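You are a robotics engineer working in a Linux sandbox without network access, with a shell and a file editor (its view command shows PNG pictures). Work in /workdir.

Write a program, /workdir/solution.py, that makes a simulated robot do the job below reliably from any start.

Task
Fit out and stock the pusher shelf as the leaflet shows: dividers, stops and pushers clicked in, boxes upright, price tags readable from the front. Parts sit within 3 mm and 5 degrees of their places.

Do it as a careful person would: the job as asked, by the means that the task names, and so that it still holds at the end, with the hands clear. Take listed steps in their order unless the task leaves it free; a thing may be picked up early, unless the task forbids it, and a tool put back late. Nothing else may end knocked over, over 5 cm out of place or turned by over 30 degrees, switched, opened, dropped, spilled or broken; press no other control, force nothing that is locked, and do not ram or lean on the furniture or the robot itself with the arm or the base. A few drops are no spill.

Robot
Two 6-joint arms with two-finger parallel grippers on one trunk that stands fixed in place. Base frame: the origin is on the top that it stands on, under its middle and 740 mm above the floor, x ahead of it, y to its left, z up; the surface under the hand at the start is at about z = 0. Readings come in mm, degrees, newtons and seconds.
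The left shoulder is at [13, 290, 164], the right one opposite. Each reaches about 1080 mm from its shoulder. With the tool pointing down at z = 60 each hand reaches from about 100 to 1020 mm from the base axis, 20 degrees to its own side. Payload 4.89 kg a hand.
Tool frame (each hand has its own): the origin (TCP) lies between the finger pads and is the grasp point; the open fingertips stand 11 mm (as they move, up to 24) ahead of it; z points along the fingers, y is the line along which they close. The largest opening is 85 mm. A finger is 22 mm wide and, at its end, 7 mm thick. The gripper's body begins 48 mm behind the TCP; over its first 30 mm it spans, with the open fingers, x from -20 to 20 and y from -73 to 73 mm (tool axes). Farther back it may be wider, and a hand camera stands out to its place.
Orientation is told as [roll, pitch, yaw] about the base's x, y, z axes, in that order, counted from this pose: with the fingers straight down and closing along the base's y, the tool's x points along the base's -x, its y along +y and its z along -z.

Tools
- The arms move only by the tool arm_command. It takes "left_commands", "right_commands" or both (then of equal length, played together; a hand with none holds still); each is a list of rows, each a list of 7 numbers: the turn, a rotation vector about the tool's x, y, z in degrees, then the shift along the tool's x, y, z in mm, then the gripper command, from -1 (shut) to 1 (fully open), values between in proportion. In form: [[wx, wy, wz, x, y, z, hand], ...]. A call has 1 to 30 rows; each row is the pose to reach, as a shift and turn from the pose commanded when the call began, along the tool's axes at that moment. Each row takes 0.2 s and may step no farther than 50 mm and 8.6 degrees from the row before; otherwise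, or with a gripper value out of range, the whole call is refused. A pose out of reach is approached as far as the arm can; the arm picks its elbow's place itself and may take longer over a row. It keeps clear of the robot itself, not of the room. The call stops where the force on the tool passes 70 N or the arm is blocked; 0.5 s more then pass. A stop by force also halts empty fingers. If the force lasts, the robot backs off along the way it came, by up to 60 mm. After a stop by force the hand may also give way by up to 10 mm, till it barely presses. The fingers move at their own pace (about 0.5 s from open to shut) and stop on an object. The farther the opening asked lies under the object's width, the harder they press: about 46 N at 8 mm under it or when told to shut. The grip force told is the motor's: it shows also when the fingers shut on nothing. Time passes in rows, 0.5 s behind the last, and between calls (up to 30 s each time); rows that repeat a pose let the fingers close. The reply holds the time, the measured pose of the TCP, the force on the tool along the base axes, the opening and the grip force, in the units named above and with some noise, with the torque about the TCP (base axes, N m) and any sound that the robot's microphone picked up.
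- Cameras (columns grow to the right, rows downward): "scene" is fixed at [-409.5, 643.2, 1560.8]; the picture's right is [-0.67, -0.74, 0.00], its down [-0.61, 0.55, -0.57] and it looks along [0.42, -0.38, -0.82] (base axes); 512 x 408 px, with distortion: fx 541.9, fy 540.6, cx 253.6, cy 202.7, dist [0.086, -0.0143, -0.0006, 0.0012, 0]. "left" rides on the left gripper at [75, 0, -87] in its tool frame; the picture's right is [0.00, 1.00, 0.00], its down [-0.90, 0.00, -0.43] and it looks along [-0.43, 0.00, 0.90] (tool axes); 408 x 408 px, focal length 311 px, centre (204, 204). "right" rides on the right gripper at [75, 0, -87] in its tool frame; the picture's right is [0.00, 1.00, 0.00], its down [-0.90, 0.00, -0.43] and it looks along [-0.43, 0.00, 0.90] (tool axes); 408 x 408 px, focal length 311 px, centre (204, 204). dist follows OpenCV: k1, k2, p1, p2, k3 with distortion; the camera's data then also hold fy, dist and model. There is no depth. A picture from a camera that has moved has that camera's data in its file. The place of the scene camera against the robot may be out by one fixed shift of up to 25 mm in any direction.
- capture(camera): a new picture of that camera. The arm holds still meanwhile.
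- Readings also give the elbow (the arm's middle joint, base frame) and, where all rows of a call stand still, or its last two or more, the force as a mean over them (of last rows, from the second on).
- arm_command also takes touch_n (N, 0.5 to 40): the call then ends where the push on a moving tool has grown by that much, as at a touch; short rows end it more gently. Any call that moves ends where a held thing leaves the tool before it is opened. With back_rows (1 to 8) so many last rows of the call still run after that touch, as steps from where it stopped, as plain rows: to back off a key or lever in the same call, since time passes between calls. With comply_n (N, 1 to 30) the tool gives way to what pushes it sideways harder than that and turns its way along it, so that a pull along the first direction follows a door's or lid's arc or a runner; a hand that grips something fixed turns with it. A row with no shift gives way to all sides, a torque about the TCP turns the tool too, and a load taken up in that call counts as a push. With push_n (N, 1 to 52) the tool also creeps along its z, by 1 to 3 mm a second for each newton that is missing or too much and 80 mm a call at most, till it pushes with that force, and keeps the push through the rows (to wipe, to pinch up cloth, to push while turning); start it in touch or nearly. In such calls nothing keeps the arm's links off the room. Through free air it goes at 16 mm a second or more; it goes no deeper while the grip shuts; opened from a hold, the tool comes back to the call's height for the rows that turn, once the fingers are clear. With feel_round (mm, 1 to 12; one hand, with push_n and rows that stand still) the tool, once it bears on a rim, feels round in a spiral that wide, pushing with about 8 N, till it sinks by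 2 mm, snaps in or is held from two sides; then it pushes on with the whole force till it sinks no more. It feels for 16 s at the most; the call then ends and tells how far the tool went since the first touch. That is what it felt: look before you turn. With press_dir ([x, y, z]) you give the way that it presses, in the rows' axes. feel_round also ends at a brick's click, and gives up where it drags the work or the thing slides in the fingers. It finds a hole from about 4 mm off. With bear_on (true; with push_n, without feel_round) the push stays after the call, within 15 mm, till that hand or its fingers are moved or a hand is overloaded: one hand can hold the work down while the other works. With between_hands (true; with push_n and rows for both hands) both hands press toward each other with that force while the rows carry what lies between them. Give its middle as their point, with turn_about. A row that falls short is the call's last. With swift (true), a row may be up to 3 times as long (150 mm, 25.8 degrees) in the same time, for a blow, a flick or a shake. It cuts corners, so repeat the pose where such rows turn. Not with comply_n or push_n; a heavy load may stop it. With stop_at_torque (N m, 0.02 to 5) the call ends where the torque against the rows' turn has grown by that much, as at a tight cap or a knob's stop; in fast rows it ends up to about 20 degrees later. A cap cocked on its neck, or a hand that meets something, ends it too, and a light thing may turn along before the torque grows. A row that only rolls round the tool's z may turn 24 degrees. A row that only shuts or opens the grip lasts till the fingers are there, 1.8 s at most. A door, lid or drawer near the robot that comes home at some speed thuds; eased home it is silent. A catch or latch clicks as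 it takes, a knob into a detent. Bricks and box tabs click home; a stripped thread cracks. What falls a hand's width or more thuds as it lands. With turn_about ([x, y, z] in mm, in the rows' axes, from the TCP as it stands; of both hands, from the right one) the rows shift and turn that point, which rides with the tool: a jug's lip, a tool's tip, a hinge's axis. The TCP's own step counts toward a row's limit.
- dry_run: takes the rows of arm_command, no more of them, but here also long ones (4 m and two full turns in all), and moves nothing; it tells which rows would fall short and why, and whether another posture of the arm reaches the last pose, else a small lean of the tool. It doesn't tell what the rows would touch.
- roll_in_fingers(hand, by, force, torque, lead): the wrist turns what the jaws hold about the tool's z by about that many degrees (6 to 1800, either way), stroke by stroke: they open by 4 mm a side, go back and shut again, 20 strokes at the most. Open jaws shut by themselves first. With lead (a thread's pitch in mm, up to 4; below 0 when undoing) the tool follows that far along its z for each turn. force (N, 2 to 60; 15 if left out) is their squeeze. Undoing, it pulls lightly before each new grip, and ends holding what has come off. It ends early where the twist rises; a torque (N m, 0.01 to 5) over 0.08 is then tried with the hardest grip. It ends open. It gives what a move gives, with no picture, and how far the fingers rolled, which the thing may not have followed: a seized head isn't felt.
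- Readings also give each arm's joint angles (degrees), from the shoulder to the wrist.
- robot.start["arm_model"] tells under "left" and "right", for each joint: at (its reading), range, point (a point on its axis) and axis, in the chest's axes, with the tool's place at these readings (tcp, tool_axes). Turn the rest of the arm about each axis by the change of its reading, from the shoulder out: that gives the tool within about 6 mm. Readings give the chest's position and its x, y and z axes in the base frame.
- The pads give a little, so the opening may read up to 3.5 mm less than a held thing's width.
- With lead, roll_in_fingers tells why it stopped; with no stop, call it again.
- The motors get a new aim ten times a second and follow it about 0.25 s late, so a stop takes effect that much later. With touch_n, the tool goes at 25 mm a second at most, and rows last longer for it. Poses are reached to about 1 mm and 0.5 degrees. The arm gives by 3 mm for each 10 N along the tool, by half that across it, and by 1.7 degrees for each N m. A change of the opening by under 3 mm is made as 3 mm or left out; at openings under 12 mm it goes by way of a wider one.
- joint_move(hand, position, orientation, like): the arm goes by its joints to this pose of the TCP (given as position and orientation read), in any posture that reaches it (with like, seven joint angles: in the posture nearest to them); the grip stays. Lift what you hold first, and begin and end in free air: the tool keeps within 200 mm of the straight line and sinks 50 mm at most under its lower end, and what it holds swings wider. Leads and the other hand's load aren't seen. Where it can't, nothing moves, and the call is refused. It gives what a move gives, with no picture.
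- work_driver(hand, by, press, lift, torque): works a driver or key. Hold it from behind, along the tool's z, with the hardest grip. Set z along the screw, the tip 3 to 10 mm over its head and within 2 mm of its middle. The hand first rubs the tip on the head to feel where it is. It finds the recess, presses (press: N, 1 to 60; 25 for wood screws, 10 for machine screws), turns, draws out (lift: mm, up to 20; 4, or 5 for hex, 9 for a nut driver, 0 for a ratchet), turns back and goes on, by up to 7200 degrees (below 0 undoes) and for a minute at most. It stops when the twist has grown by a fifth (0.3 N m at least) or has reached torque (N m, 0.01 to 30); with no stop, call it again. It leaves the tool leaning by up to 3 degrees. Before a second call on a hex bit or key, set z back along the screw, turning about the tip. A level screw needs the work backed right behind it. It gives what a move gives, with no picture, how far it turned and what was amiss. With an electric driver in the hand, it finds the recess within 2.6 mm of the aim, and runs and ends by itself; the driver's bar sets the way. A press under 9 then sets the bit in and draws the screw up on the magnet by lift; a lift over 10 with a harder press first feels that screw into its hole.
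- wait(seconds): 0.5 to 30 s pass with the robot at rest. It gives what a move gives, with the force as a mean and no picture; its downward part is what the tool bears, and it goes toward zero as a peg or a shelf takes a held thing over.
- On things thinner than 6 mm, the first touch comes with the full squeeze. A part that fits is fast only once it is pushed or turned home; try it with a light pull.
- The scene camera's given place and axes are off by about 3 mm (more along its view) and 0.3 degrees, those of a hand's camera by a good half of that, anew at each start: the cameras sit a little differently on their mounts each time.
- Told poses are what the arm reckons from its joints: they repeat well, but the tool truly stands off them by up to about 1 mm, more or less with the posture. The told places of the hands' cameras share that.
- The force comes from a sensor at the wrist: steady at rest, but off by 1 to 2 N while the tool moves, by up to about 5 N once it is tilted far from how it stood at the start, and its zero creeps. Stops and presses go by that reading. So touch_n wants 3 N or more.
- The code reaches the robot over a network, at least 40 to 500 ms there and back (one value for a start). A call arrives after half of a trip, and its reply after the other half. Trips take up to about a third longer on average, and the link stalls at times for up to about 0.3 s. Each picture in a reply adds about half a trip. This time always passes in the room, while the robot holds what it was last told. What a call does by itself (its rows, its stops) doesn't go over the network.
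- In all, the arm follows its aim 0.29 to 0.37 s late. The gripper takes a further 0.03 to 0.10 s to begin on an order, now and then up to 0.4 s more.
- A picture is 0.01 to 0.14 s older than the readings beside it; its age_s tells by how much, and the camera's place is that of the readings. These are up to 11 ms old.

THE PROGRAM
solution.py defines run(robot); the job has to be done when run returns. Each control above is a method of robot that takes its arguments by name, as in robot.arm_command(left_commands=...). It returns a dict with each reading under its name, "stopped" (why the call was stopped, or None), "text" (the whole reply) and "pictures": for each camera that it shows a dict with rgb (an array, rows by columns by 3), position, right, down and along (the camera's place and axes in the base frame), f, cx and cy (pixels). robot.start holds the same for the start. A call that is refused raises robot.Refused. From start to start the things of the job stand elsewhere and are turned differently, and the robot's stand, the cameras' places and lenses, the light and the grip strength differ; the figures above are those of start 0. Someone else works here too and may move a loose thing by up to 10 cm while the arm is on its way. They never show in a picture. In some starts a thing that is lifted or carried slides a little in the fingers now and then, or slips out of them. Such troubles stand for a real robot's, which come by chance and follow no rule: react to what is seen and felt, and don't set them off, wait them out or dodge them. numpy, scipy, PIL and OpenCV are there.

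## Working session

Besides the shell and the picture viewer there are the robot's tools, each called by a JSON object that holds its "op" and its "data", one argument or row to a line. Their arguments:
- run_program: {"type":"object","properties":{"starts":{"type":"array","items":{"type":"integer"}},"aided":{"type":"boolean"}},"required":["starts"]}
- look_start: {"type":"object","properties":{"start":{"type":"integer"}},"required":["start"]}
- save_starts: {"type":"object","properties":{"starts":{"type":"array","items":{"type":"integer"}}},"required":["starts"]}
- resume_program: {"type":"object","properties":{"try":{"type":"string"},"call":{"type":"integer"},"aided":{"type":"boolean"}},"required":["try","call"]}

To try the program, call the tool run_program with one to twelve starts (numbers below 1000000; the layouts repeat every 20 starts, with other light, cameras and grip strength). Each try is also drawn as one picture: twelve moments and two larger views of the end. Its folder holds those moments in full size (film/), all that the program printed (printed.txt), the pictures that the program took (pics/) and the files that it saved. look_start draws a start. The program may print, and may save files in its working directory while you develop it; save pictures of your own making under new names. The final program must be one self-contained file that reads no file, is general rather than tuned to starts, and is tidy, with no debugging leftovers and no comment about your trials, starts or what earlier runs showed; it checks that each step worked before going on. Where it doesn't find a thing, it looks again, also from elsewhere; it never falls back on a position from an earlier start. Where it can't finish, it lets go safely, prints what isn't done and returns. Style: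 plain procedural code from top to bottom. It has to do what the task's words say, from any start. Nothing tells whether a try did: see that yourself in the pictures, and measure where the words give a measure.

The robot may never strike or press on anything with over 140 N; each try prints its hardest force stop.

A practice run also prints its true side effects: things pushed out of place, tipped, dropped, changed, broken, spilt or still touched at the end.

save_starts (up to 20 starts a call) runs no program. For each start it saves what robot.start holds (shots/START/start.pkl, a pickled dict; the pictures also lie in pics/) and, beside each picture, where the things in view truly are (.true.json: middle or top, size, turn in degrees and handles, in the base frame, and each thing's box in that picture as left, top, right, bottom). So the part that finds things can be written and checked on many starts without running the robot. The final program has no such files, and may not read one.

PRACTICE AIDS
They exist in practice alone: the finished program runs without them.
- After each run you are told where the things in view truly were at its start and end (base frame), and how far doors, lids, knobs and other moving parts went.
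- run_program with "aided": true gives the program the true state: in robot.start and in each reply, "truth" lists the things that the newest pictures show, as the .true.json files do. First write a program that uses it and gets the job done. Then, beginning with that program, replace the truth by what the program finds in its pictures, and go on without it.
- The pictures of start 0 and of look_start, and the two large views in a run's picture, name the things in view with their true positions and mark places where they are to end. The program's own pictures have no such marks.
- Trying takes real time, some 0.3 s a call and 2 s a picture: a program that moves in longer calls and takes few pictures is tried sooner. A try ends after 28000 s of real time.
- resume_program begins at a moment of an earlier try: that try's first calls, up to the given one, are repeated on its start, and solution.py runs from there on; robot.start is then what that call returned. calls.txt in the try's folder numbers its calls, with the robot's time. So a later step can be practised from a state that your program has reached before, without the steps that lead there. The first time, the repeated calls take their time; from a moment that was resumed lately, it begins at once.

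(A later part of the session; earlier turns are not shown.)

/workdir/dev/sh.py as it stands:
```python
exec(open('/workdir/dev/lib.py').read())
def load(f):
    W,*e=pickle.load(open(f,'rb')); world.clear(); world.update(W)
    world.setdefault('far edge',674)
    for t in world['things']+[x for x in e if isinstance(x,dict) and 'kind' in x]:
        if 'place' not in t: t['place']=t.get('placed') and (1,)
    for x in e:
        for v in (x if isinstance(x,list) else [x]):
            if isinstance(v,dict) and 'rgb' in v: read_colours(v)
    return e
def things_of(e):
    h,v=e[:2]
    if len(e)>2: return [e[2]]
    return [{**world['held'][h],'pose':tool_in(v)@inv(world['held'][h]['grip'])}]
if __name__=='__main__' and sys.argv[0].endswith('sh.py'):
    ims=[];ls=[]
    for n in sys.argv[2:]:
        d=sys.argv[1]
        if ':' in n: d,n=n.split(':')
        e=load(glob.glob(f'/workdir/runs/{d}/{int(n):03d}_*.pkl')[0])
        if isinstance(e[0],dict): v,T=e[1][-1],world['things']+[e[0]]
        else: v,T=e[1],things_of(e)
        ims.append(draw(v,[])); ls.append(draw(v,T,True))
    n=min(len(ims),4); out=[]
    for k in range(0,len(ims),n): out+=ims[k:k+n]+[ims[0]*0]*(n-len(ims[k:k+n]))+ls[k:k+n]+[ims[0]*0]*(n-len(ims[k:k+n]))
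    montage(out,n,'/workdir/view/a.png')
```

```bash
cd /workdir; grep -n "" runs/025_start47/log.txt | grep -v "track True" | sed -n '/FILL stop/,$p' | cut -c1-220 | head -70
```

```text
67:[453s c270] FILL stop orange (-46, 72.0, -6.0) real 810
68:[460s c272]   take left>shelf orange stop (293.2,389.9,18.0) yaw -87.5 tilt 0 n220 s0.92 w4 open16 tilt 8->8 tip[ 0.  -2.  10.1] way1 cost 1.2
71:[470s c281]   take -> True 4.0 44.9
72:[483s c287]     lower 7.4 [-0.1, 0.6, 0.4]
73:      heard snap
74:      stopped: stopped in row 10 (left hand): it sank and bears again, or is held from two sides; the commanded pose is now the measured one
75:[491s c288]     click True [-0.5  1.   4. ] [ 0.8 -0.  -0.2] [-0.3, 0.1, 1.6]
76:[494s c290] FILL stop orange (-46, 0.0, -6.0) real 882
77:[518s c292]   take left>hand orange stop (499.4,285.2,5.6) yaw -118.6 tilt 101 n60 s0.95 w46 open58 tilt 4->52 tip[ 4.3  0.  11.2] way1 cost 2.7
80:[528s c301]   take -> True 46.0 44.7
81:      heard thud
82:      stopped: stopped in row 9 (left hand): the held thing left the tool; the commanded pose is now the measured one
83:[531s c303]   hand_over False
84:[532s c304]     find_lost [('stop', 5)]
85:[550s c317]     search 3 4 1s ['orange stop (192.2,40.1,8.2) yaw 142.6 tilt 103 n105 s0.66 LEAN ']
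86:[562s c326]     sits True red tag 3 [0.2 0.6 0. ] [ 0.   0.  -0.2] 
87:[562s c326]     sits True blue tag 3 [ 0.1 -0.1  0. ] [ 0.   0.  -0.7] 
88:[562s c326]     sits True green tag 3 [ 0.1 -0.2  0. ] [0.  0.  0.1] 
89:[570s c328]   take left>hand orange stop (192.2,40.1,8.2) yaw 142.6 tilt 103 n105 s0.66 w46 open58 tilt 11->52 tip[ 1.   0.  15.3] way1 cost 3.1
92:[580s c337]   take -> True 46.4 41.6
93:[592s c344]     has_slid False [-3.5  0.  -0.2] [-0.  -9.3 -0. ] 24 0.46 False 4 
94:[607s c351]   hand_over False
95:[607s c351]   put_on_table None
96:[615s c356]     lower 6.7 [0.1, 0.1, 1.1]
97:[647s c361]   take left>hand orange stop (430.0,340.0,5.6) yaw -150.0 tilt 101 nNone s0.00 w46 open58 tilt 4->52 tip[ 4.3  0.  11.2] way1 cost 2.7
98:[647s c362]     track False orange stop (433.4,344.7,5.6) yaw -149.2 tilt 101 n45 s0.68 5
99:[647s c362]   take -> False 85.2 0.1
100:[669s c365]   take left>hand orange stop (433.4,344.7,5.6) yaw -149.2 tilt 101 n45 s0.68 w46 open58 tilt 4->52 tip[ 4.3  0.  11.2] way1 cost 2.7
103:[679s c374]   take -> True 46.0 41.0
104:[689s c381]     has_slid False [-5.5  0.   1.7] [-0.  -6.1 -0. ] 24 0.51 False 6 
105:[704s c388]   hand_over False
106:[704s c388]   put_on_table None
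107:[713s c393]     lower 0.2 [-0.2, 0.1, 0.4]
108:[736s c398]   take left>hand orange stop (430.0,340.0,5.6) yaw -0.0 tilt 101 nNone s0.00 w46 open58 tilt 4->52 tip[ 4.3  0.  11.2] way1 cost 2.7
111:[746s c407]   take -> True 46.0 41.5
112:[756s c413]     has_slid False [ 1.1 -0.  -2.2] [-0.  -0.5  0. ] 12 0.35 False 7 
113:[770s c419]   hand_over False
114:[770s c419]   put_on_table None
115:[780s c424]     lower 0.1 [-0.1, -0.2, 0.9]
116:[796s c429]   take left>hand orange stop (430.0,340.0,5.6) yaw -0.0 tilt 101 nNone s0.00 w46 open58 tilt 4->52 tip[ 4.3  0.  11.2] way1 cost 2.7
119:[807s c438]   take -> True 46.0 41.7
120:[817s c445]     has_slid False [-3.9  0.   1.9] [-0.  -8.9  0. ] 29 0.55 False 8 
121:[833s c452]   hand_over False
122:[833s c452]   put_on_table None
123:      heard thud
124:      stopped: stopped in row 12 (left hand): the held thing left the tool; the commanded pose is now the measured one
125:      heard thud, thud
126:[838s c455]     find_lost [('stop', 5)]
127:[868s c473]     search 9 5 0s []
128:[886s c492]     search 10 11 0s []
129:[895s c498]     search 11 13 0s []
130:[901s c504]     search 12 14 1s []
131:[910s c510]     search 13 16 1s []
132:[921s c516]     search 14 18 1s []
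133:[940s c536]     search 15 24 1s []
134:[949s c542]     search 16 26 1s []
135:[953s c548]     search 17 27 1s []
136:[964s c554]     search 18 29 1s []
137:[975s c560]     search 19 31 1s []
138:[1000s c562]   take right>hand orange stop (203.2,311.1,5.6) yaw -83.8 tilt 101 n275 s0.90 w46 open58 tilt 4->52 tip[ 4.3  0.  11.2] way1 cost 5.2
141:[1011s c571]   take -> True 46.0 43.9
142:[1022s c578]     has_slid False [1.5 0.  0.5] [-0.   0.3 -0. ] 57 0.97 True 20 
143:[1039s c587]   hand_over True
144:[1048s c592]     lower 0.2 [-0.1, 0.2, 2.2]
145:      heard snap
146:[1051s c593]     click True [-0.3  0.5 -1.2] [ 0.2  0.1 -0.2] [-11.3, 11.6, 49.4]
147:[1054s c595] FILL stop orange (-46, -72.0, -6.0) real 1908
148:[1089s c633]     search None 12 4s ['red box (292.4,-384.4,45.0) yaw 13.3 tilt 0 n379 s0.98 ', 'red box (464.9,-378.4,45.0) yaw 6.4 tilt 0 n109 s0.93 ', 'blue box (321.5,-545.7,45.0) yaw 2.1 tilt 0 n230 s0.97 ', 'blu
149:[1089s c633]     find_lost [('stop', 5)]
150:[1108s c641]     search 21 14 0s []
```

View /workdir/runs/025_start47/film.png

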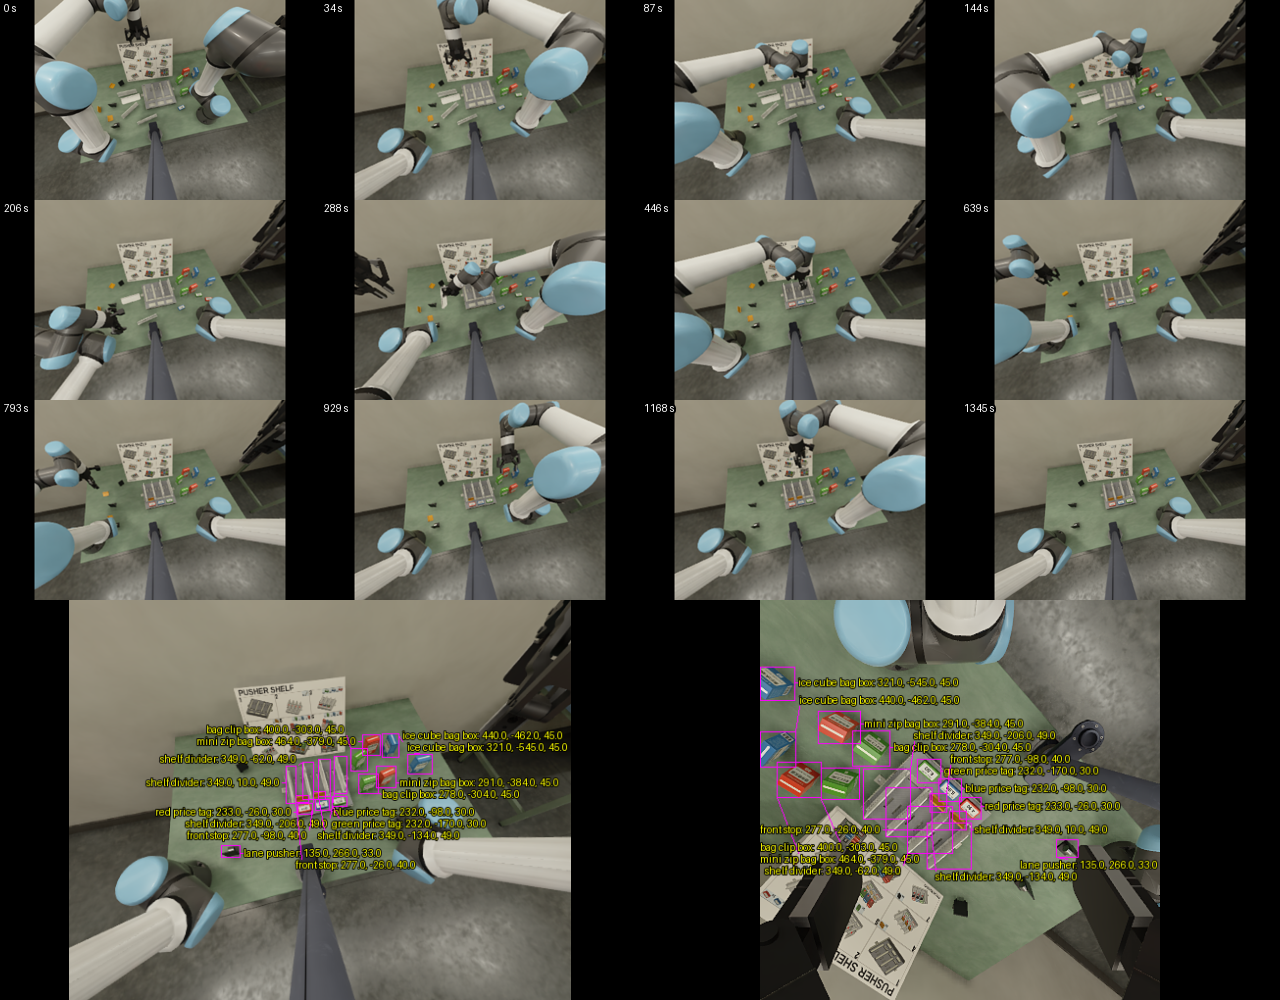

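```bash
cd /workdir; export OMP_NUM_THREADS=1 OPENBLAS_NUM_THREADS=1; for r in 337,352 374,388 407,419 438,455 571,587; do sed -n ${r}p runs/025_start47/moves.txt | cut -c1-290 | sed 's/stopped in row/ST/; s/the force on the tool changed.*/touch/'; echo; done; python3 dev/sh.py 025_start47 4 6 7 8
```

```text
337 580.5 left 5 [0.1, 0.19, -0.16, 4.83, -27.26, -137.22, -0.15] {} -> [197.5, 40.9, 185.2] [-11.3, 2.1, -37.8] F [0.6, 0.3, 0.0] T [-0.05, 0.07, 0.03] o 46.4 41.6 None 
338 dry_run every row is in reach
339 585.5 left 20 [52.68, 15.27, -115.91, 21.2, 141.18, -32.67, -0.15] {} -> [269.2, 167.7, 190.6] [-0.1, 52.1, 90.2] F [2.0, 0.9, -0.9] T [-0.14, 0.26, -0.29] o 46.4 41.8 None 
340 dry_run every row is in reach
341 590.6 right 21 [12.72, -53.56, -109.21, -322.86, 48.06, 346.83, 1.0] {} -> [241.5, 19.4, 298.4] [-44.8, -13.2, 167.1] F [-1.2, 0.1, 0.1] T [-0.03, -0.13, -0.13] o 85.2 0.0 None 
342 591.9 right 3 [6.17, -1.09, -18.5, 29.74, -0.19, 61.13, 1.0] {} -> [269.6, 57.3, 249.5] [-52.7, -0.1, -179.9] F [-1.7, -0.4, 0.1] T [0.05, -0.15, -0.21] o 85.2 0.0 None 
343 capture 
344 capture 
345 593.5 right 1 [0.0, 0.0, -0.0, 0.0, -0.0, 0.0, -0.57] {} -> [269.8, 57.3, 249.4] [-52.6, -0.1, -179.8] F [-1.8, -0.2, 0.2] T [0.0, -0.16, -0.23] o 18.4 0.0 None 
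346 594.4 right 1 [0.04, 0.07, -0.1, 0.43, -0.72, -0.13, -0.57] {} -> [270.9, 57.3, 250.5] [-52.6, -0.1, -179.8] F [-1.6, 0.3, -0.1] T [-0.01, -0.14, -0.22] o 18.4 0.1 None 
347 598.5 right 4 [0.04, 0.06, -0.06, -0.19, -0.13, 100.24, -0.57] {'touch_n': 7} -> [269.9, 119.3, 203.7] [-52.7, -0.1, -179.8] F [-1.0, 0.1, 0.1] T [0.09, -0.09, -0.19] o 18.4 1.0 None ST 4 (right hand): touch
348 600.2 right 5 [-0.02, 0.12, -0.11, 0.1, 0.23, -77.2, -0.57] {} -> [270.7, 57.6, 249.5] [-52.9, 0.1, -180.0] F [-1.7, 0.0, -0.4] T [0.05, -0.13, -0.23] o 18.4 0.0 None 
349 dry_run every row is in reach
350 605.5 right 21 [-28.23, 47.27, 112.51, -194.96, -118.06, -418.65, -0.57] {} -> [74.6, -206.0, 596.3] [3.9, -6.0, 60.0] F [0.2, 0.4, 0.0] T [-0.1, 0.02, 0.0] o 18.4 0.1 None 
351 606.8 right 3 [4.64, 5.28, 15.29, 40.29, 9.09, -53.7, -0.57] {} -> [46.5, -242.7, 646.0] [-0.2, -0.3, 45.1] F [0.2, 0.3, 0.3] T [-0.09, 0.03, -0.01] o 18.4 0.0 None 
352 dry_run every row is in reach

374 679.3 left 5 [0.09, 0.03, -0.43, 8.59, 0.52, -138.73, -0.15] {} -> [440.9, 349.2, 179.9] [-0.1, 3.9, 30.9] F [0.2, -0.1, -0.6] T [0.03, 0.04, 0.03] o 46.0 41.0 None 
375 dry_run every row is in reach
376 682.6 left 12 [28.53, 44.07, -53.75, 238.97, -66.39, 9.13, -0.15] {} -> [270.3, 170.0, 186.1] [0.0, 52.2, 89.9] F [2.3, 1.3, -0.7] T [-0.14, 0.29, -0.32] o 46.0 41.2 None 
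377 dry_run every row is in reach
378 687.8 right 21 [12.62, -53.52, -108.76, -323.88, 48.44, 347.09, 1.0] {} -> [241.6, 21.4, 299.4] [-45.0, -13.3, 166.9] F [-1.5, 0.1, -0.2] T [0.02, -0.16, -0.17] o 85.2 0.1 None 
379 689.0 right 3 [6.04, -1.0, -18.45, 30.04, 0.33, 61.2, 1.0] {} -> [270.2, 58.9, 250.2] [-52.6, 0.3, 180.0] F [-1.8, 0.0, -0.5] T [0.05, -0.17, -0.22] o 85.2 0.1 None 
380 capture 
381 capture 
382 690.7 right 1 [0.0, -0.0, -0.0, 0.0, 0.0, 0.0, -0.57] {} -> [270.2, 58.8, 250.2] [-52.6, 0.3, 179.9] F [-1.6, 0.1, -0.3] T [0.03, -0.15, -0.19] o 18.4 0.0 None 
383 691.6 right 1 [-0.0, -0.05, 0.24, 0.4, -0.09, -0.11, -0.57] {} -> [271.0, 58.5, 250.3] [-52.8, -0.2, 179.9] F [-1.8, 0.3, -0.4] T [0.02, -0.16, -0.21] o 18.4 0.0 None 
384 695.8 right 4 [-0.1, 0.1, -0.05, 0.04, 0.05, 100.09, -0.57] {'touch_n': 7} -> [270.4, 121.6, 202.2] [-52.8, -0.3, 179.9] F [-2.3, -0.1, -0.2] T [0.1, -0.16, -0.22] o 18.4 0.7 None ST 4 (right hand): touch
385 697.5 right 5 [-0.2, 0.27, -0.17, 0.19, -0.41, -79.17, -0.57] {} -> [270.6, 58.8, 251.0] [-52.2, 0.2, 179.4] F [-1.6, 0.3, -0.7] T [0.06, -0.14, -0.21] o 18.4 0.0 None 
386 dry_run every row is in reach
387 702.8 right 21 [-28.15, 46.76, 112.2, -192.74, -113.07, -421.15, -0.57] {} -> [74.5, -203.9, 597.4] [3.5, -5.7, 59.9] F [0.2, -0.1, -0.3] T [-0.03, 0.01, 0.0] o 18.4 0.0 None 
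388 704.0 right 3 [4.37, 5.17, 15.21, 41.45, 8.16, -53.17, -0.57] {} -> [47.4, -240.9, 646.7] [-0.2, -0.1, 44.8] F [0.3, 0.5, -0.2] T [-0.1, 0.03, 0.01] o 18.4 0.0 None 

407 746.2 left 5 [-0.1, -0.0, -0.24, -6.48, -0.05, -138.19, -0.15] {} -> [420.6, 339.0, 179.4] [0.0, -3.3, 0.3] F [-0.3, -0.1, -0.1] T [0.04, -0.02, 0.03] o 46.0 41.5 None 
408 dry_run every row is in reach
409 751.3 left 21 [57.44, -29.32, 108.25, 140.64, -171.74, -15.23, -0.15] {} -> [279.9, 166.9, 185.3] [0.1, -52.3, -120.2] F [2.5, 1.3, -0.2] T [-0.09, 0.29, -0.17] o 46.0 41.4 None 
410 dry_run every row is in reach
411 755.8 right 18 [36.69, -47.81, -96.49, -344.74, 97.43, 397.52, 1.0] {} -> [224.1, 70.0, 249.2] [-52.6, 0.0, 149.8] F [-1.2, 0.2, 0.2] T [-0.03, -0.13, -0.12] o 85.2 0.1 None 
412 capture 
413 capture 
414 757.5 right 1 [0.0, -0.0, -0.0, 0.0, 0.0, 0.0, -0.57] {} -> [223.9, 70.0, 249.2] [-52.7, -0.1, 149.8] F [-1.4, 0.3, 0.1] T [-0.02, -0.15, -0.13] o 18.4 0.2 None 
415 758.4 right 1 [0.02, 0.08, -0.06, -0.31, -0.13, 0.24, -0.57] {} -> [223.9, 70.0, 249.2] [-52.7, -0.1, 149.8] F [-1.0, 0.4, 0.0] T [-0.02, -0.14, -0.09] o 18.4 0.0 None 
416 762.7 right 4 [-0.0, 0.06, -0.06, -0.07, -0.1, 100.17, -0.57] {'touch_n': 7} -> [256.8, 126.6, 199.9] [-52.8, 0.4, 149.8] F [-1.3, 0.4, 0.7] T [-0.02, -0.11, -0.11] o 18.4 0.3 None ST 4 (right hand): touch
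417 764.4 right 5 [-0.1, -0.18, 0.29, 0.03, 0.12, -81.61, -0.57] {} -> [223.4, 70.6, 248.3] [-52.6, -0.1, 149.8] F [-0.8, 0.7, -0.5] T [0.0, -0.11, -0.12] o 18.4 0.1 None 
418 dry_run every row is in reach
419 769.7 right 18 [-36.71, 47.74, 96.46, 5.11, -98.44, -526.47, -0.57] {} -> [48.3, -241.2, 647.1] [0.0, 0.2, 45.0] F [0.0, 0.1, 0.0] T [-0.07, -0.03, 0.03] o 18.4 0.0 None 

438 806.8 left 5 [-0.26, -0.35, -0.03, 10.39, -0.75, -138.83, -0.15] {} -> [420.5, 340.0, 179.5] [0.1, 3.5, -179.9] F [-0.8, -0.5, -0.2] T [0.07, -0.1, 0.0] o 46.0 41.7 None 
439 dry_run every row is in reach
440 810.7 left 15 [-43.6, 38.53, 81.39, -150.53, 170.25, -14.76, -0.15] {} -> [270.5, 170.0, 184.8] [0.2, 52.8, 90.2] F [2.2, 1.0, -1.5] T [-0.2, 0.28, -0.3] o 46.0 41.6 None 
441 dry_run every row is in reach
442 815.9 right 21 [12.69, -53.66, -108.93, -324.73, 47.85, 346.61, 1.0] {} -> [242.6, 22.0, 299.4] [-44.8, -13.6, 166.8] F [-1.2, 0.2, -0.2] T [-0.01, -0.11, -0.14] o 85.2 0.1 None 
443 817.1 right 3 [6.1, -1.02, -18.6, 30.14, 0.59, 61.07, 1.0] {} -> [271.0, 58.7, 249.8] [-52.4, -0.2, 180.0] F [-1.5, 0.2, -0.7] T [0.06, -0.13, -0.18] o 85.2 0.0 None 
444 capture 
445 capture 
446 818.8 right 1 [-0.0, -0.0, 0.0, 0.0, -0.0, 0.0, -0.57] {} -> [271.0, 58.5, 249.8] [-52.5, -0.2, 179.9] F [-1.6, 0.2, -0.5] T [0.04, -0.14, -0.2] o 18.4 0.1 None 
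447 820.5 right 1 [0.1, 0.04, -0.05, 0.26, -0.22, 0.08, -0.57] {} -> [271.0, 58.5, 249.8] [-52.5, -0.2, 179.9] F [-1.5, 0.2, -0.8] T [0.07, -0.13, -0.19] o 18.4 0.1 None 
448 824.7 right 4 [0.05, 0.01, -0.04, 0.19, -0.25, 100.08, -0.57] {'touch_n': 7} -> [270.6, 122.1, 201.8] [-52.9, -0.2, 180.0] F [-1.8, -0.2, 0.5] T [0.04, -0.12, -0.16] o 18.4 0.1 None ST 4 (right hand): touch
449 826.4 right 5 [-0.3, 0.1, -0.02, 0.58, -0.25, -79.52, -0.57] {} -> [271.4, 58.2, 250.4] [-52.4, 0.2, 179.9] F [-1.6, 0.3, -0.6] T [0.06, -0.12, -0.21] o 18.4 0.0 None 
450 dry_run every row is in reach
451 831.6 right 21 [-28.08, 46.97, 112.42, -195.2, -114.82, -420.05, -0.57] {} -> [75.4, -204.9, 596.7] [3.8, -5.8, 59.9] F [-0.2, 0.0, 0.1] T [-0.03, -0.03, 0.0] o 18.4 0.1 None 
452 832.9 right 3 [4.55, 5.18, 15.24, 41.17, 9.06, -53.49, -0.57] {} -> [48.3, -242.2, 646.0] [-0.1, -0.1, 45.1] F [0.3, 0.6, 0.0] T [-0.13, 0.04, 0.03] o 18.4 0.1 None 
453 dry_run every row is in reach
454 836.6 left 12 [-29.28, -44.32, 54.33, -109.83, -167.44, -135.48, -0.15] {} -> [437.1, 344.3, 179.6] [0.4, 4.1, 30.1] F [-0.2, -0.6, -0.1] T [0.09, -0.04, 0.0] o 36.4 0.1 thud ST 12 (left hand): the held thing left the tool; the commanded pose is now the measured one
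455 837.5 left 1 [0.0, -0.0, 0.0, 0.0, 0.0, -0.0, -0.15] {} -> [437.0, 344.4, 179.5] [0.4, 4.1, 30.2] F [-0.4, -0.6, -0.1] T [0.09, -0.07, 0.0] o 36.4 0.1 thud, thud 

571 1010.7 right 5 [-0.44, 0.17, -0.04, 7.19, -2.01, -139.12, -0.15] {} -> [203.5, 320.3, 179.1] [0.1, 3.5, 96.2] F [0.2, 0.2, -0.1] T [-0.08, 0.0, 0.0] o 46.0 43.9 None 
572 dry_run every row is in reach
573 1015.9 right 21 [-45.95, -20.46, 127.23, 136.71, -32.52, 4.35, -0.15] {} -> [250.5, 189.1, 183.6] [28.1, 24.0, -31.5] F [-0.9, 0.4, -0.7] T [0.0, -0.09, -0.1] o 46.0 43.7 None 
574 1018.4 right 9 [-10.23, 13.47, 50.51, -42.37, -24.1, -36.15, -0.15] {} -> [271.2, 131.0, 184.5] [-0.2, 52.3, -90.0] F [-1.6, 0.1, -0.9] T [0.09, -0.15, -0.2] o 46.0 44.0 None 
575 dry_run every row is in reach
576 1021.6 left 12 [49.69, -20.63, -41.94, -158.37, 157.6, 395.87, 1.0] {} -> [270.6, 241.4, 250.4] [-52.6, 0.2, 0.1] F [2.2, 1.3, -0.1] T [-0.1, 0.3, -0.3] o 85.2 0.0 None 
577 capture 
578 capture 
579 1023.2 left 1 [-0.0, -0.0, -0.0, -0.0, -0.0, 0.0, -0.57] {} -> [270.5, 241.4, 250.4] [-52.4, 0.1, 0.1] F [2.0, 1.4, -0.2] T [-0.12, 0.28, -0.28] o 18.0 0.1 None 
580 1024.1 left 1 [0.03, -0.1, -0.07, 0.35, -0.03, -0.05, -0.57] {} -> [270.4, 241.5, 250.4] [-52.4, 0.1, 0.6] F [1.7, 1.3, -0.3] T [-0.12, 0.26, -0.27] o 18.0 0.2 None 
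581 1028.8 left 4 [0.05, 0.14, 0.09, 0.41, -0.14, 100.01, -0.57] {'touch_n': 7} -> [270.0, 162.3, 189.6] [-52.4, 0.2, 0.6] F [2.1, 0.6, -0.4] T [-0.06, 0.31, -0.31] o 18.0 0.0 None 
582 1029.9 left 1 [0.0, 0.0, -0.0, 0.0, 0.0, 0.0, -1.0] {} -> [270.0, 162.5, 189.2] [-52.3, 0.1, 0.0] F [1.6, 1.4, 0.0] T [0.05, 0.16, -0.38] o 4.0 44.3 None 
583 1031.0 right 1 [0.0, 0.0, -0.0, -0.0, -0.0, -0.0, 0.32] {} -> [271.0, 131.4, 184.8] [-0.3, 52.3, -90.4] F [-1.5, -0.1, -0.7] T [0.11, -0.13, -0.2] o 56.0 0.0 None 
584 1032.4 right 4 [-0.0, -0.0, 0.0, 0.0, 0.0, -100.0, 0.32] {} -> [271.0, 52.1, 245.8] [-0.3, 52.3, -90.4] F [-1.7, 0.6, -1.0] T [0.07, -0.14, -0.23] o 56.0 0.0 None 
585 dry_run every row is in reach
586 1037.7 right 21 [46.23, -27.85, -109.3, 119.2, -195.92, -418.01, 0.32] {} -> [74.8, -206.6, 595.4] [6.1, -2.8, 26.7] F [0.0, 0.1, -0.4] T [-0.03, -0.01, -0.01] o 56.0 0.2 None 
587 1039.0 right 3 [5.75, 3.59, -18.21, 38.48, -14.22, -54.19, 0.32] {} -> [47.5, -242.1, 645.5] [0.0, -0.2, 45.1] F [0.4, 0.2, -0.3] T [-0.08, 0.03, 0.02] o 56.0 0.1 None 
```

View /workdir/view/a.png

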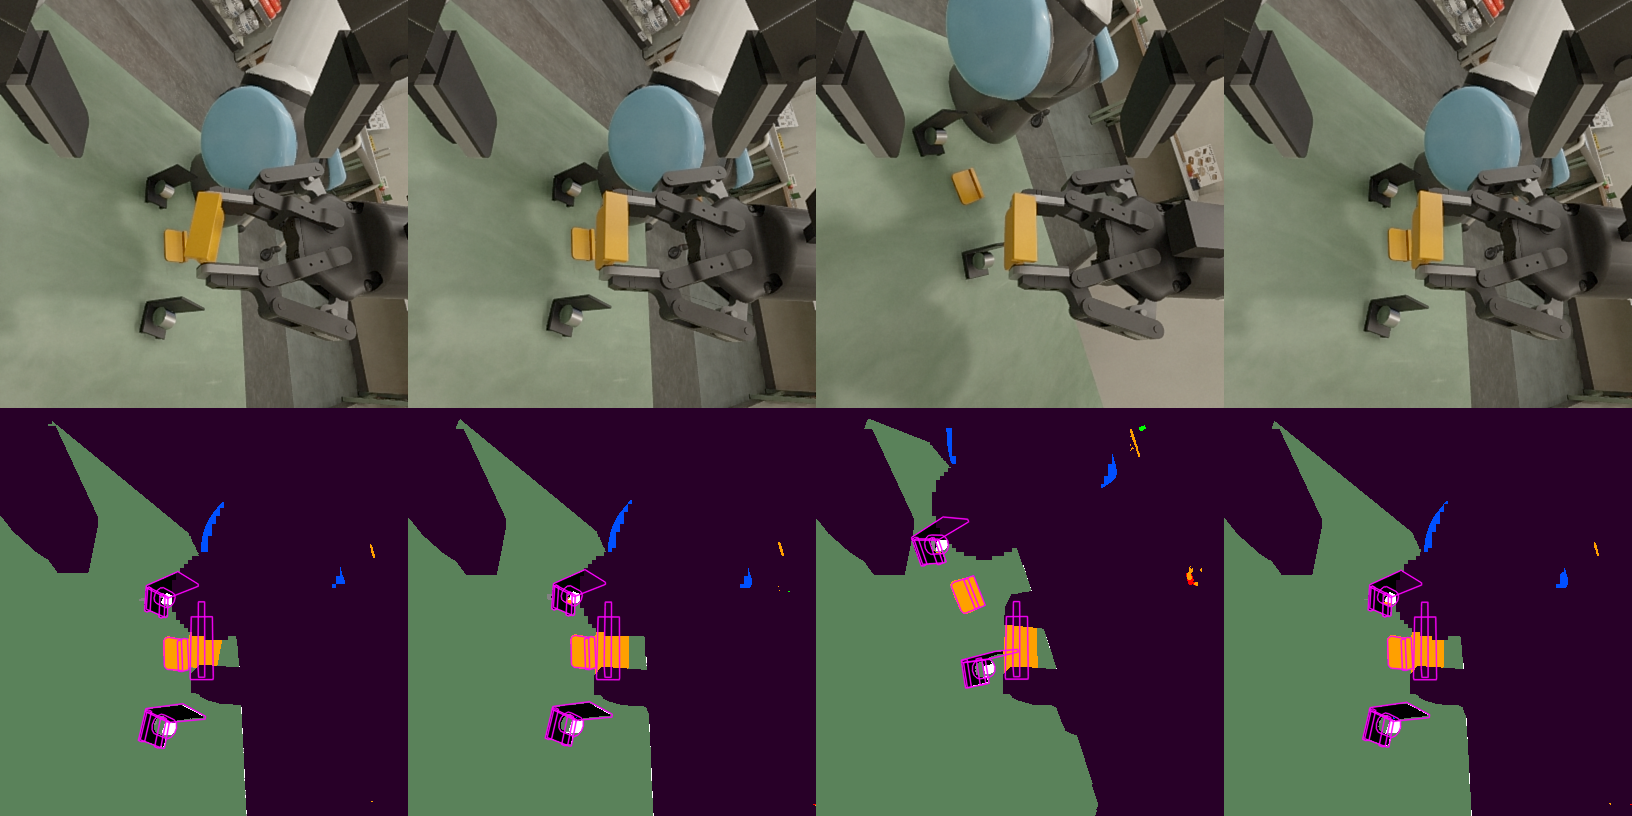

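```bash
cd /workdir; cat src/c_parts.py; sed -n 1,330p src/d_vision.py
```

```text
# ---------------------------------------------------------------- the job's things
# A part's frame lies in the middle of its underside, with x toward the back of the shelf once it is in place.

UNKNOWN, TABLE, WHITE, BLACK, RED, ORANGE, GREEN, BLUE, MIXED = range(9)
COLOUR_NAMES = {WHITE: "white", BLACK: "black", RED: "red", ORANGE: "orange", GREEN: "green", BLUE: "blue"}


def resting(solids, down):
    """The pose in which a part rests on z = 0 with about this side down."""
    planes = ConvexHull(np.vstack([body["corners"] for body in solids])).equations
    plane = planes[np.argmax(planes[:, :3] @ down)]
    return frame((0, 0, -plane[3]), Rotation.align_vectors([-UP], [plane[:3]])[0].as_rotvec(degrees=True))


def part(solids, downs, alike, twins, grips):
    """downs: the sides it can rest on. alike: half turns that keep its shape. twins: those that change nothing at all."""
    points = skin(solids, 1.5)
    probes, apart = [], np.full(len(points), np.inf)
    while len(probes) < 50:
        probes.append(points[apart.argmax()])
        apart = np.minimum(apart, norm(points - probes[-1], axis=1))
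    middle = (points.min(0) + points.max(0)) / 2
    turns = {name: frame(middle) @ frame(turn=180 * axis) @ frame(-middle) for name, axis in zip("xyz", np.eye(3))}
    return {"solids": solids, "points": points, "probes": np.array(probes), "marks": outline_marks(solids, 3),
            "middle": middle, "rests": [resting(solids, down) for down in downs], "grips": grips,
            "alike": [np.eye(4)] + [turns[name] for name in alike], "twins": [np.eye(4)] + [turns[name] for name in twins]}


# A grip is the axis along which the fingers close, the width there, and the points that may lie on the pads' middle line.
PARTS = {
    "divider": part([block((-80, 80), (-8, 8), (0, 7)), prism(blade(79.5, 7, 54, 13.5), 1, (-1.5, 1.5))],
                    [(0, 0, -1), (0, 1, 0.14)], "z", "z",
                    [(1, 3, [(x, 0, 44) for x in (0, -25, 25)]),
                     (2, 7, [(x, y, 3.5) for x in (-55, 55) for y in (-4.5, 4.5)])]),
    "stop": part([block((-8, 8), (-23, 23), (0, 7)), prism(blade(23, 7, 36, 6), 0, (-2.1, 2.1))],
                 [(0, 0, -1), (1, 0, 0.2), (0, 1, 0)], "z", "z",
                 [(0, 4.2, [(0, 0, 25)]), (1, 46, [(0, 0, 10), (0, 0, 15)])]),
    "pusher": part([block((-18, -14.5), (-21.7, 21.7), (6, 66)), block((-14.5, 18), (-19, 19), (6, 10)),
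                    block((-18, 18), (11.7, 16.5), (0, 6)), block((-18, 18), (-16.5, -11.7), (0, 6)),
                    prism(ring((-2, 21.7), 12), 1, (-9, 9))],
                   [(0, 0, -1), (-1, 0, 0), (0.12, 1, 0), (0.12, -1, 0), (0.87, 0, 0.5)], "", "",
                   [(1, 18, [(-2, 0, 22), (2, 0, 22), (0, 0, 27)]), (0, 3.5, [(-16.25, 0, 55)]),
                    (1, 43.4, [(-16, 0, 50), (-16, 0, 25)]), (1, 38, [(6, 0, 8)])]),
    "tag": part([block((-15, 15), (-26, 26), (0, 16))], [(0, 0, -1), (1, 0, 0), (0, 1, 0)], "xyz", "",
                [(0, 30, [(0, 0, 11)]), (1, 52, [(0, 0, 11)])]),
    "box": part([block((-15, 15), (-28, 28), (0, 90))], [(0, 0, -1), (1, 0, 0), (0, 1, 0)], "xyz", "z",
                [(1, 56, [(0, 0, 80), (0, 0, 60)]), (0, 30, [(0, 0, 80), (0, 0, 60)])]),
}
PRINT_SIZE = {"tag": (22.5, 44.5), "box": (5.2, 50.2)}
STOCK = ([("box", colour, 2) for colour in (RED, BLUE, GREEN)] + [("tag", colour, 1) for colour in (RED, BLUE, GREEN)]
         + [("stop", ORANGE, 3), ("pusher", BLACK, 3), ("divider", WHITE, 4)])

# The shelf's frame lies in the middle of its top, with x toward its back.
SHELF_TOP, POCKET_DEPTH, LANES, LANE_WALLS = 28.0, 6.0, (72.0, 0.0, -72.0), (108.0, 36.0, -36.0, -108.0)
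SHELF = [block((-114, 114), (-126, 126), (-SHELF_TOP, 0)), block((12, 35), (-148, 148), (-SHELF_TOP, -19))]
POCKETS = ([(26, wall, 80.4, 8.4) for wall in LANE_WALLS] + [(-46, lane, 8.4, 23.4) for lane in LANES]
           + [(-91, lane, 15.4, 26.4) for lane in LANES] + [(47, lane + side, 18.4, 2.9) for lane in LANES for side in (-14, 14)])
LEAFLET = [prism([(-97, 0), (97, 0), (38, 265)], 1, (-210, 210))]

# All that the program knows while it runs. What it hasn't found yet stands nowhere.
NOWHERE = frame((5000, 0, 0))
world = {}


# ---------------------------------------------------------------- pictures

GRID_CORNER, GRID_STEP, GRID_SIZE, LEVELS = np.array([-40.0, -760.0]), 4.0, (205, 380), np.arange(0.0, 127.0, 6.0)


def camera_of(view):
    return world["offset"][view["hand"]] @ view["told"] @ world["mount"][view["hand"]]


def tool_in(view):
    return world["offset"][view["hand"]] @ view["told"] @ inv(CAMERA_MOUNT)


def project(view, points, camera=None):
    local = apply(inv(camera_of(view) if camera is None else camera), points)
    return local[..., :2] / np.maximum(local[..., 2:], 5) * view["focal"] + view["centre"]


def sample(image, pixels, smooth=False):
    pixels = np.asarray(pixels, np.float32)
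    rows = pixels.reshape(len(pixels), -1, 2)
    values = cv2.remap(image, rows, None, cv2.INTER_CUBIC if smooth else cv2.INTER_NEAREST)
    return values.reshape(pixels.shape[:-1] + image.shape[2:])


def cover(view, pose, solids, grow=0):
    """The pixels that these bodies cover, as a mask."""
    mask = np.zeros(view["rgb"].shape[:2], np.uint8)
    camera = camera_of(view)
    for body in solids:
        pixels = np.clip(project(view, apply(pose, body["corners"]), camera), -4000, 4000)
        cv2.fillConvexPoly(mask, cv2.convexHull(np.round(pixels * 8).astype(np.int32)), 1, shift=3)
    kernel = np.ones((2 * abs(grow) + 1,) * 2, np.uint8)
    return (cv2.dilate(mask, kernel) if grow >= 0 else cv2.erode(mask, kernel)) > 0


def cover_of(view, thing, grow=0):
    return cover(view, thing["pose"], PARTS[thing["kind"]]["solids"], grow)


def robot_cover(view, reply):
    """The pixels in which the robot itself may show."""
    height, width = view["rgb"].shape[:2]
    pixels = np.dstack(np.meshgrid(np.arange(1.5, width, 4), np.arange(1.5, height, 4)))
    rays = unit(np.dstack([(pixels - view["centre"]) / view["focal"], np.ones(pixels.shape[:2])]))
    capsules = TRUNK[:1]
    for hand in HANDS:
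        arm = arm_capsules(hand, np.delete(reply[hand + "_joint angles"], 2))
        capsules += arm[:5] if hand == view["hand"] else arm
    hidden = np.zeros(rays.shape[:2], bool)
    for start, end, radius in capsules if view["hand"] not in world["held"] else ():
        centres = apply(inv(view["told"]), np.linspace(start, end, int(norm(end - start) / 25) + 2))
        along = rays @ centres.T
        hidden |= ((along > 0) & ((centres ** 2).sum(1) - along ** 2 < (radius + 12) ** 2)).any(-1)
    hidden = cv2.resize(hidden.astype(np.uint8), (width, height), interpolation=cv2.INTER_NEAREST) > 0
    for hand in HANDS:
        tool, shape = world["offset"][hand] @ tool_pose(reply, hand), hand_shape(round(reply[hand + "_opening"]))
        if hand == view["hand"]:
            hidden |= cover(view, tool, shape["seen"], 5)
        elif apply(inv(camera_of(view)), hand_points(tool, OPEN))[:, 2].min() > 20:
            hidden |= cover(view, tool, shape["solids"], 4)
    return hidden


def view_from(hand, picture, reply):
    told = frame(picture["position"])
    told[:3, :3] = Rotation.from_matrix(np.column_stack([picture["right"], picture["down"], picture["along"]])).as_matrix()
    view = {"hand": hand, "told": told, "focal": picture["f"], "centre": np.array([picture["cx"], picture["cy"]]) - 0.5,
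            "rgb": np.asarray(picture["rgb"])}
    view["robot"] = robot_cover(view, reply)
    return view


def flatten(view, image, z):
    """The image laid on the table's grid, as if all that it shows lay at height z."""
    to_camera = inv(camera_of(view))[:3] @ np.array(
        [[0, GRID_STEP, GRID_CORNER[0]], [GRID_STEP, 0, GRID_CORNER[1]], [0, 0, z], [0, 0, 1]])
    lens = np.array([[view["focal"], 0, view["centre"][0]], [0, view["focal"], view["centre"][1]], [0, 0, 1]])
    flat = cv2.warpPerspective(image.astype(np.float32), lens @ to_camera, GRID_SIZE[::-1], flags=cv2.WARP_INVERSE_MAP | 1)
    return flat * (to_camera[2, 0] * np.arange(GRID_SIZE[1]) + to_camera[2, 1] * np.arange(GRID_SIZE[0])[:, None] > -to_camera[2, 2])


def table_spots(view):
    """Where each pixel's ray meets z = 0."""
    height, width = view["rgb"].shape[:2]
    camera = camera_of(view)
    pixels = np.dstack(np.meshgrid(np.arange(width), np.arange(height)))
    rays = np.dstack([(pixels - view["centre"]) / view["focal"], np.ones((height, width))]) @ camera[:3, :3].T
    return camera[:2, 3] - rays[..., :2] * camera[2, 3] / np.minimum(rays[..., 2:], -0.01)


def learn_table_colour(hand, views):
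    """Colours are judged against the table, which is what most of these pictures show."""
    pixels = []
    for view in views:
        x, y = table_spots(view).transpose(2, 0, 1)
        pixels.append(view["rgb"][~view["robot"] & (x > 0) & (x < 500) & (abs(y) < 540)])
    logs = np.log(np.vstack(pixels)[::7] + 8.0)
    tint = logs[:, [0, 2]] - logs[:, 1:2]
    centre = np.median(tint, axis=0)
    for width in (0.12, 0.08, 0.06, 0.06):
        near = norm(tint - centre, axis=1) < width
        centre = tint[near].mean(0)
    world["table colour"][hand] = np.median(logs[near], axis=0)


def read_colours(view):
    """Name each pixel's colour, and keep an image in which edges of hue and of brightness count alike.

    The shelf's own grey counts neither as white nor as black.
    """
    table = world["table colour"][view["hand"]]
    rgb = cv2.GaussianBlur(view["rgb"].astype(np.float32), (0, 0), 0.7) + 8
    red, green, blue = (np.log(rgb) - table).transpose(2, 0, 1)
    warm, cold = red - green - 0.11, blue - green - 0.12
    hue, strength = np.degrees(np.arctan2(cold, warm)), np.hypot(warm, cold)
    grey = 1 + (0.11 * warm + 0.12 * cold) / 0.0265
    label = np.where(grey > 0.42 + 0.4 * np.clip(green, -0.3, 0.3), WHITE, TABLE).astype(np.uint8)
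    label[green < 0.37 * np.clip(grey, -1, 0.9) - 0.65] = BLACK
    label[(strength > 0.26) & (hue > -45) & (hue < 30)] = RED
    label[(strength > 0.3) & (hue > -93) & (hue <= -45)] = ORANGE
    label[(strength > 0.45) & (hue > -150) & (hue <= -93)] = GREEN
    label[(strength > 0.2) & ((hue > 100) | (hue < -170))] = BLUE
    bare = cv2.morphologyEx(np.uint8((label == TABLE) & (strength < 0.33)), cv2.MORPH_OPEN, np.ones((5, 5), np.uint8))
    label[(label == TABLE) & (bare == 0)] = MIXED
    label[view["robot"]] = UNKNOWN
    if "table" in world:
        on_table = sample(world["table"], ((table_spots(view) - GRID_CORNER) / GRID_STEP)[..., ::-1]) > 0
        label[~on_table & np.isin(label, (TABLE, WHITE, BLACK, MIXED))] = UNKNOWN
    level = (rgb / np.exp(table)).astype(np.float32)
    view["label"], view["shades"] = label, level @ np.float32([[0.3, 1.5, 0], [0.5, -1.5, -1.5], [0.2, 0, 1.5]])
    shelf, light = cover(view, world["shelf"], SHELF), view["shades"][..., 0]
    if np.sum(shelf & (label == WHITE)) > 500:
        tone = np.percentile(light[shelf & (label == WHITE)], 40)
        label[shelf & np.isin(label, (WHITE, BLACK)) & (light > 0.45 * tone) & (light < 1.2 * tone)] = MIXED


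def seen_as_table(views, z):
    return np.max([flatten(view, cv2.erode(np.uint8(view["label"] == TABLE), None), z) for view in views], axis=0)


def learn_table_outline(views):
    bare = cv2.morphologyEx(np.uint8(seen_as_table(views, 0) > 0.5), cv2.MORPH_OPEN, np.ones((5, 5), np.uint8))
    _, regions, stats, _ = cv2.connectedComponentsWithStats(bare)
    wide = np.flatnonzero(stats[1:, cv2.CC_STAT_AREA] > 0.1 * stats[1:, cv2.CC_STAT_AREA].max()) + 1
    world["table"] = cv2.fillConvexPoly(np.zeros_like(bare), cv2.convexHull(cv2.findNonZero(np.uint8(np.isin(regions, wide)))), 1)
    world["far edge"] = GRID_CORNER[0] + GRID_STEP * np.flatnonzero(world["table"].any(1))[-1]
    for view in views:
        read_colours(view)


def sweep(volume, cells, points):
    """The mean of a volume over the points, for each of the cells taken as their origin."""
    steps = np.round(points / (GRID_STEP, GRID_STEP, LEVELS[1])).astype(int)
    rows = np.clip(cells[:, :1] + steps[:, 0], 0, GRID_SIZE[0] - 1)
    columns = np.clip(cells[:, 1:] + steps[:, 1], 0, GRID_SIZE[1] - 1)
    return volume[np.clip(steps[:, 2], 0, len(volume) - 1), rows, columns].mean(1)


def cells_within(low, high):
    low, high = ((np.array(corner) - GRID_CORNER) // GRID_STEP for corner in (low, high))
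    return np.array(list(itertools.product(range(int(low[0]), int(high[0])), range(int(low[1]), int(high[1])))))


# ---------------------------------------------------------------- shelf and leaflet

def rectangle_rim(x, y, half_x, half_y, step):
    """Points round a level rectangle, and the inward direction at each."""
    points, inward = [], []
    for axis, half, length in ((0, half_x, half_y), (1, half_y, half_x)):
        along = np.linspace(-length, length, int(2 * length / step) + 3)[1:-1]
        for side in (-1, 1):
            points += [np.insert([t, 0], axis, side * half) + (x, y, 0) for t in along]
            inward += [-side * np.eye(3)[axis]] * len(along)
    return np.array(points), np.array(inward)


def find_footprint(views, half, z, low, high):
    """The pose of the rectangle of this size that has bare table round it and none in it."""
    bare = seen_as_table(views, z)[None]
    rim, inward = rectangle_rim(0, 0, *half, 14)
    outer = np.vstack([rim - 5 * inward, rim - 10 * inward])
    inner = np.vstack([rim + 2 * inward, rim + 8 * inward, rim / 2])
    cells, best = cells_within(low, high), (-np.inf,)
    for yaw in np.arange(-30, 30.1, 1.5):
        turn = frame(turn=(0, 0, yaw))
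        scores = sweep(bare, cells, apply(turn, outer)) - 3 * sweep(bare, cells, apply(turn, inner))
        best = max(best, (scores.max(), yaw, *(cells[scores.argmax()] * GRID_STEP + GRID_CORNER)))
    return frame((*best[2:], z), (0, 0, best[1])) if best[0] > 0.15 else None


def peak(values, offsets, weights):
    """For each row, the offset of its best local top, to a fraction of a step, and that top's height."""
    before, here, after = values[:, :-2], values[:, 1:-1], values[:, 2:]
    ranks = np.where((here >= before) & (here > after), here * weights[..., 1:-1], 0)
    rows, top = np.arange(len(values)), ranks.argmax(1)
    a, b, c = before[rows, top], here[rows, top], after[rows, top]
    fraction = np.clip(0.5 * (a - c) / np.minimum(a - 2 * b + c, -1e-6), -1, 1)
    return offsets[top + 1] + fraction * (offsets[1] - offsets[0]), ranks[rows, top]


def across(view, points, tangents, outward):
    """The pixels of edge points and the unit vectors that cross the edge there toward outward."""
    pixels = project(view, points)
    normals = unit((project(view, points + 0.1 * tangents) - pixels)[:, ::-1] * (1, -1))
    return pixels, normals * np.sign(((project(view, points + 0.1 * outward) - pixels) * normals).sum(1))[:, None]


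def fit_shelf(hand, views, shelf):
    """Fit the shelf's pose and the camera's seat on the hand to the pockets' rims. Tells the share that matched."""
    rims = [rectangle_rim(*pocket, 5) for pocket in POCKETS]
    points, inward = (np.vstack(column) for column in zip(*rims))
    narrow = np.concatenate([[pocket[3] < 5] * len(rim[0]) for pocket, rim in zip(POCKETS, rims)])

    def misses(change):
        pose, mount = shelf @ frame(change[:3], (0, 0, change[3])), frame(change[4:7], change[7:])
        return np.concatenate([((project(view, apply(pose, spots), view["told"] @ mount) - pixels) * normals).sum(1)
                               for view, spots, pixels, normals in matches] + [change[2:3] * 6, change[4:7] * (0.5, 0.5, 0.1), change[7:] * 5])

    change = np.zeros(10)
    for reach in (7, 5, 4, 3, 2, 2, 1.5):
        pose, world["mount"][hand] = shelf @ frame(change[:3], (0, 0, change[3])), frame(change[4:7], change[7:])
        matches, expected = [], 1
        for view in views:
            rim, into = apply(pose, points), inward @ pose[:3, :3].T
            pixels, normals = across(view, rim, np.cross(into, UP), into)
            wall = ((project(view, rim - 5 * UP) - pixels) * normals).sum(1)
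            offsets = np.arange(-reach - 0.75, reach + 0.8, 0.25)
            light = sample(view["shades"][..., 0], pixels[:, None] + normals[:, None] * offsets[:, None], True)
            rise = (light[:, 4:] - light[:, :-4]) * np.where((wall > 0) | narrow, -1, 1)[:, None]
            shift, height = peak(rise, offsets[2:-2], np.ones(len(offsets) - 4))
            usable = ((wall > 3) | (wall < -1)) & (sample(view["label"], pixels[:, None] + [(-7, -7), (7, 7)]) != UNKNOWN).all(1)
            good = usable & (height > 0.03)
            matches.append((view, points[good], (pixels + normals * shift[:, None])[good], normals[good]))
            expected += usable.sum()
        result = least_squares(misses, change, loss="soft_l1", f_scale=0.3)
        change = result.x
    world["mount"][hand] = frame(change[4:7], change[7:])
    return shelf @ frame(change[:3], (0, 0, change[3])), np.sum(abs(result.fun[:-7]) < 0.6) / expected


def read_lane_colours(view):
    """The goods' colours from left to right in the leaflet's view from above, or None."""
    across_face, up_face = np.meshgrid(np.arange(-75.0, -205.0, -1), np.arange(10.0, 95.0))
    face = np.dstack([-97 + up_face * 0.454, across_face, up_face * 0.891])
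    label = sample(view["label"], project(view, apply(world["leaflet"], face)))
    places = {colour: np.nonzero(label == colour)[1] for colour in (RED, BLUE, GREEN)}
    if min(len(found) for found in places.values()) < 40:
        return None
    order = sorted(places, key=lambda colour: np.median(places[colour]))
    steps = np.diff([np.median(places[colour]) for colour in order])
    return order if 0.6 < steps[0] / max(steps[1], 1) < 1.6 else None


# ---------------------------------------------------------------- parts

def loose_things():
    return [thing for thing in world["things"] if not thing["place"]]


def middle_of(thing):
    return apply(thing["pose"], PARTS[thing["kind"]]["middle"])


def points_of(thing):
    return apply(thing["pose"], PARTS[thing["kind"]]["points"])


def overlap(first, second):
    """Whether two things can't both be where they are thought to be."""
    return any(depth_in(PARTS[a["kind"]]["solids"], apply(inv(a["pose"]), points_of(b)[::5])).max() > 4
               for a, b in ((first, second), (second, first)))


def shows(view, thing):
    """Whether a fair part of the thing lies in the picture and isn't behind the robot."""
    probes = apply(thing["pose"], PARTS[thing["kind"]]["probes"])
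    return np.mean(sample(view["label"], project(view, probes)) != UNKNOWN) > 0.3


def outline_matches(view, thing, reach, beside):
    """Match the thing's outline to edges at which its colour ends, but not in the mask of like things beside it.

    Gives the matched points of the part, their pixels and edge normals, and how many could have matched.
    """
    marks, pose, colour = PARTS[thing["kind"]]["marks"], thing["pose"], thing["colour"]
    facing = np.einsum("nkd,nd->nk", marks[:, 2:], apply(inv(pose), camera_of(view)[:3, 3]) - marks[:, 0]) > 0
    marks = marks[facing[:, 0] != facing[:, 1]]
    turned = marks @ pose[:3, :3].T
    pixels, normals = across(view, turned[:, 0] + pose[:3, 3], turned[:, 1], turned[:, 2] + turned[:, 3])
    offsets = np.arange(-reach - 2.5, reach + 2.6, 0.5)
    lines = pixels[:, None] + normals[:, None] * offsets[:, None]
    labels = sample(view["label"], lines)
    outer = sample(np.uint8(cover_of(view, thing) | beside), pixels + 1.8 * normals) == 0
    usable = outer & (labels != UNKNOWN).all(1)
    shades = sample(view["shades"], lines, True)
    slope = norm(shades[:, 5:-3] - shades[:, 3:-5], axis=2)
    own, table = np.float32(labels == colour), np.float32(labels == TABLE)
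    ending = np.clip(own[:, :-8] + own[:, 1:-7] - own[:, 8:] - own[:, 7:-1], 0, 1)
    ending = np.maximum(ending, table[:, 8:] * (0.8 - 0.5 * table[:, :-8]))
    shift, height = peak(np.sqrt(np.maximum(slope - 0.02, 0)), offsets[4:-4], ending / (1 + (offsets[4:-4] / reach) ** 2))
    good = usable & (height > 0.04)
    clear = usable & (good | np.isin(labels[:, len(offsets) // 2 + 5], (TABLE, colour)))
    return marks[good, 0], (pixels + normals * shift[:, None])[good], normals[good], clear.sum()


def fit(thing, views, free=(0, 1, 5), reaches=(8, 6, 4, 3, 2), axes=None):
    """A copy of the thing, moved along the free axes (x, y, z, then the turns) till its outline matches the views."""
    like = [other for other in world["things"] if other["place"] and other["colour"] == thing["colour"] and other is not thing]
    thing, free = dict(thing), list(free)
    views = [(view, explained(view, like)) for view in views if shows(view, thing)]
    thing["matched"], thing["support"] = 0, 0.0
    for reach in reaches if views else ():
        matches = [(view, *outline_matches(view, thing, reach, beside)) for view, beside in views]
        anchor = frame(middle_of(thing))
        anchor[:3, :3] = np.eye(3) if axes is None else axes[:3, :3]

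        def moved(change):
            full = np.zeros(6)
            full[free] = change
            return anchor @ frame(full[:3], full[3:]) @ inv(anchor) @ thing["pose"]

        def misses(change):
            pose = moved(change)
            return np.concatenate([((project(view, apply(pose, points)) - pixels) * normals).sum(1)
                                   for view, points, pixels, normals, _ in matches])

        start = misses(np.zeros(len(free)))
```

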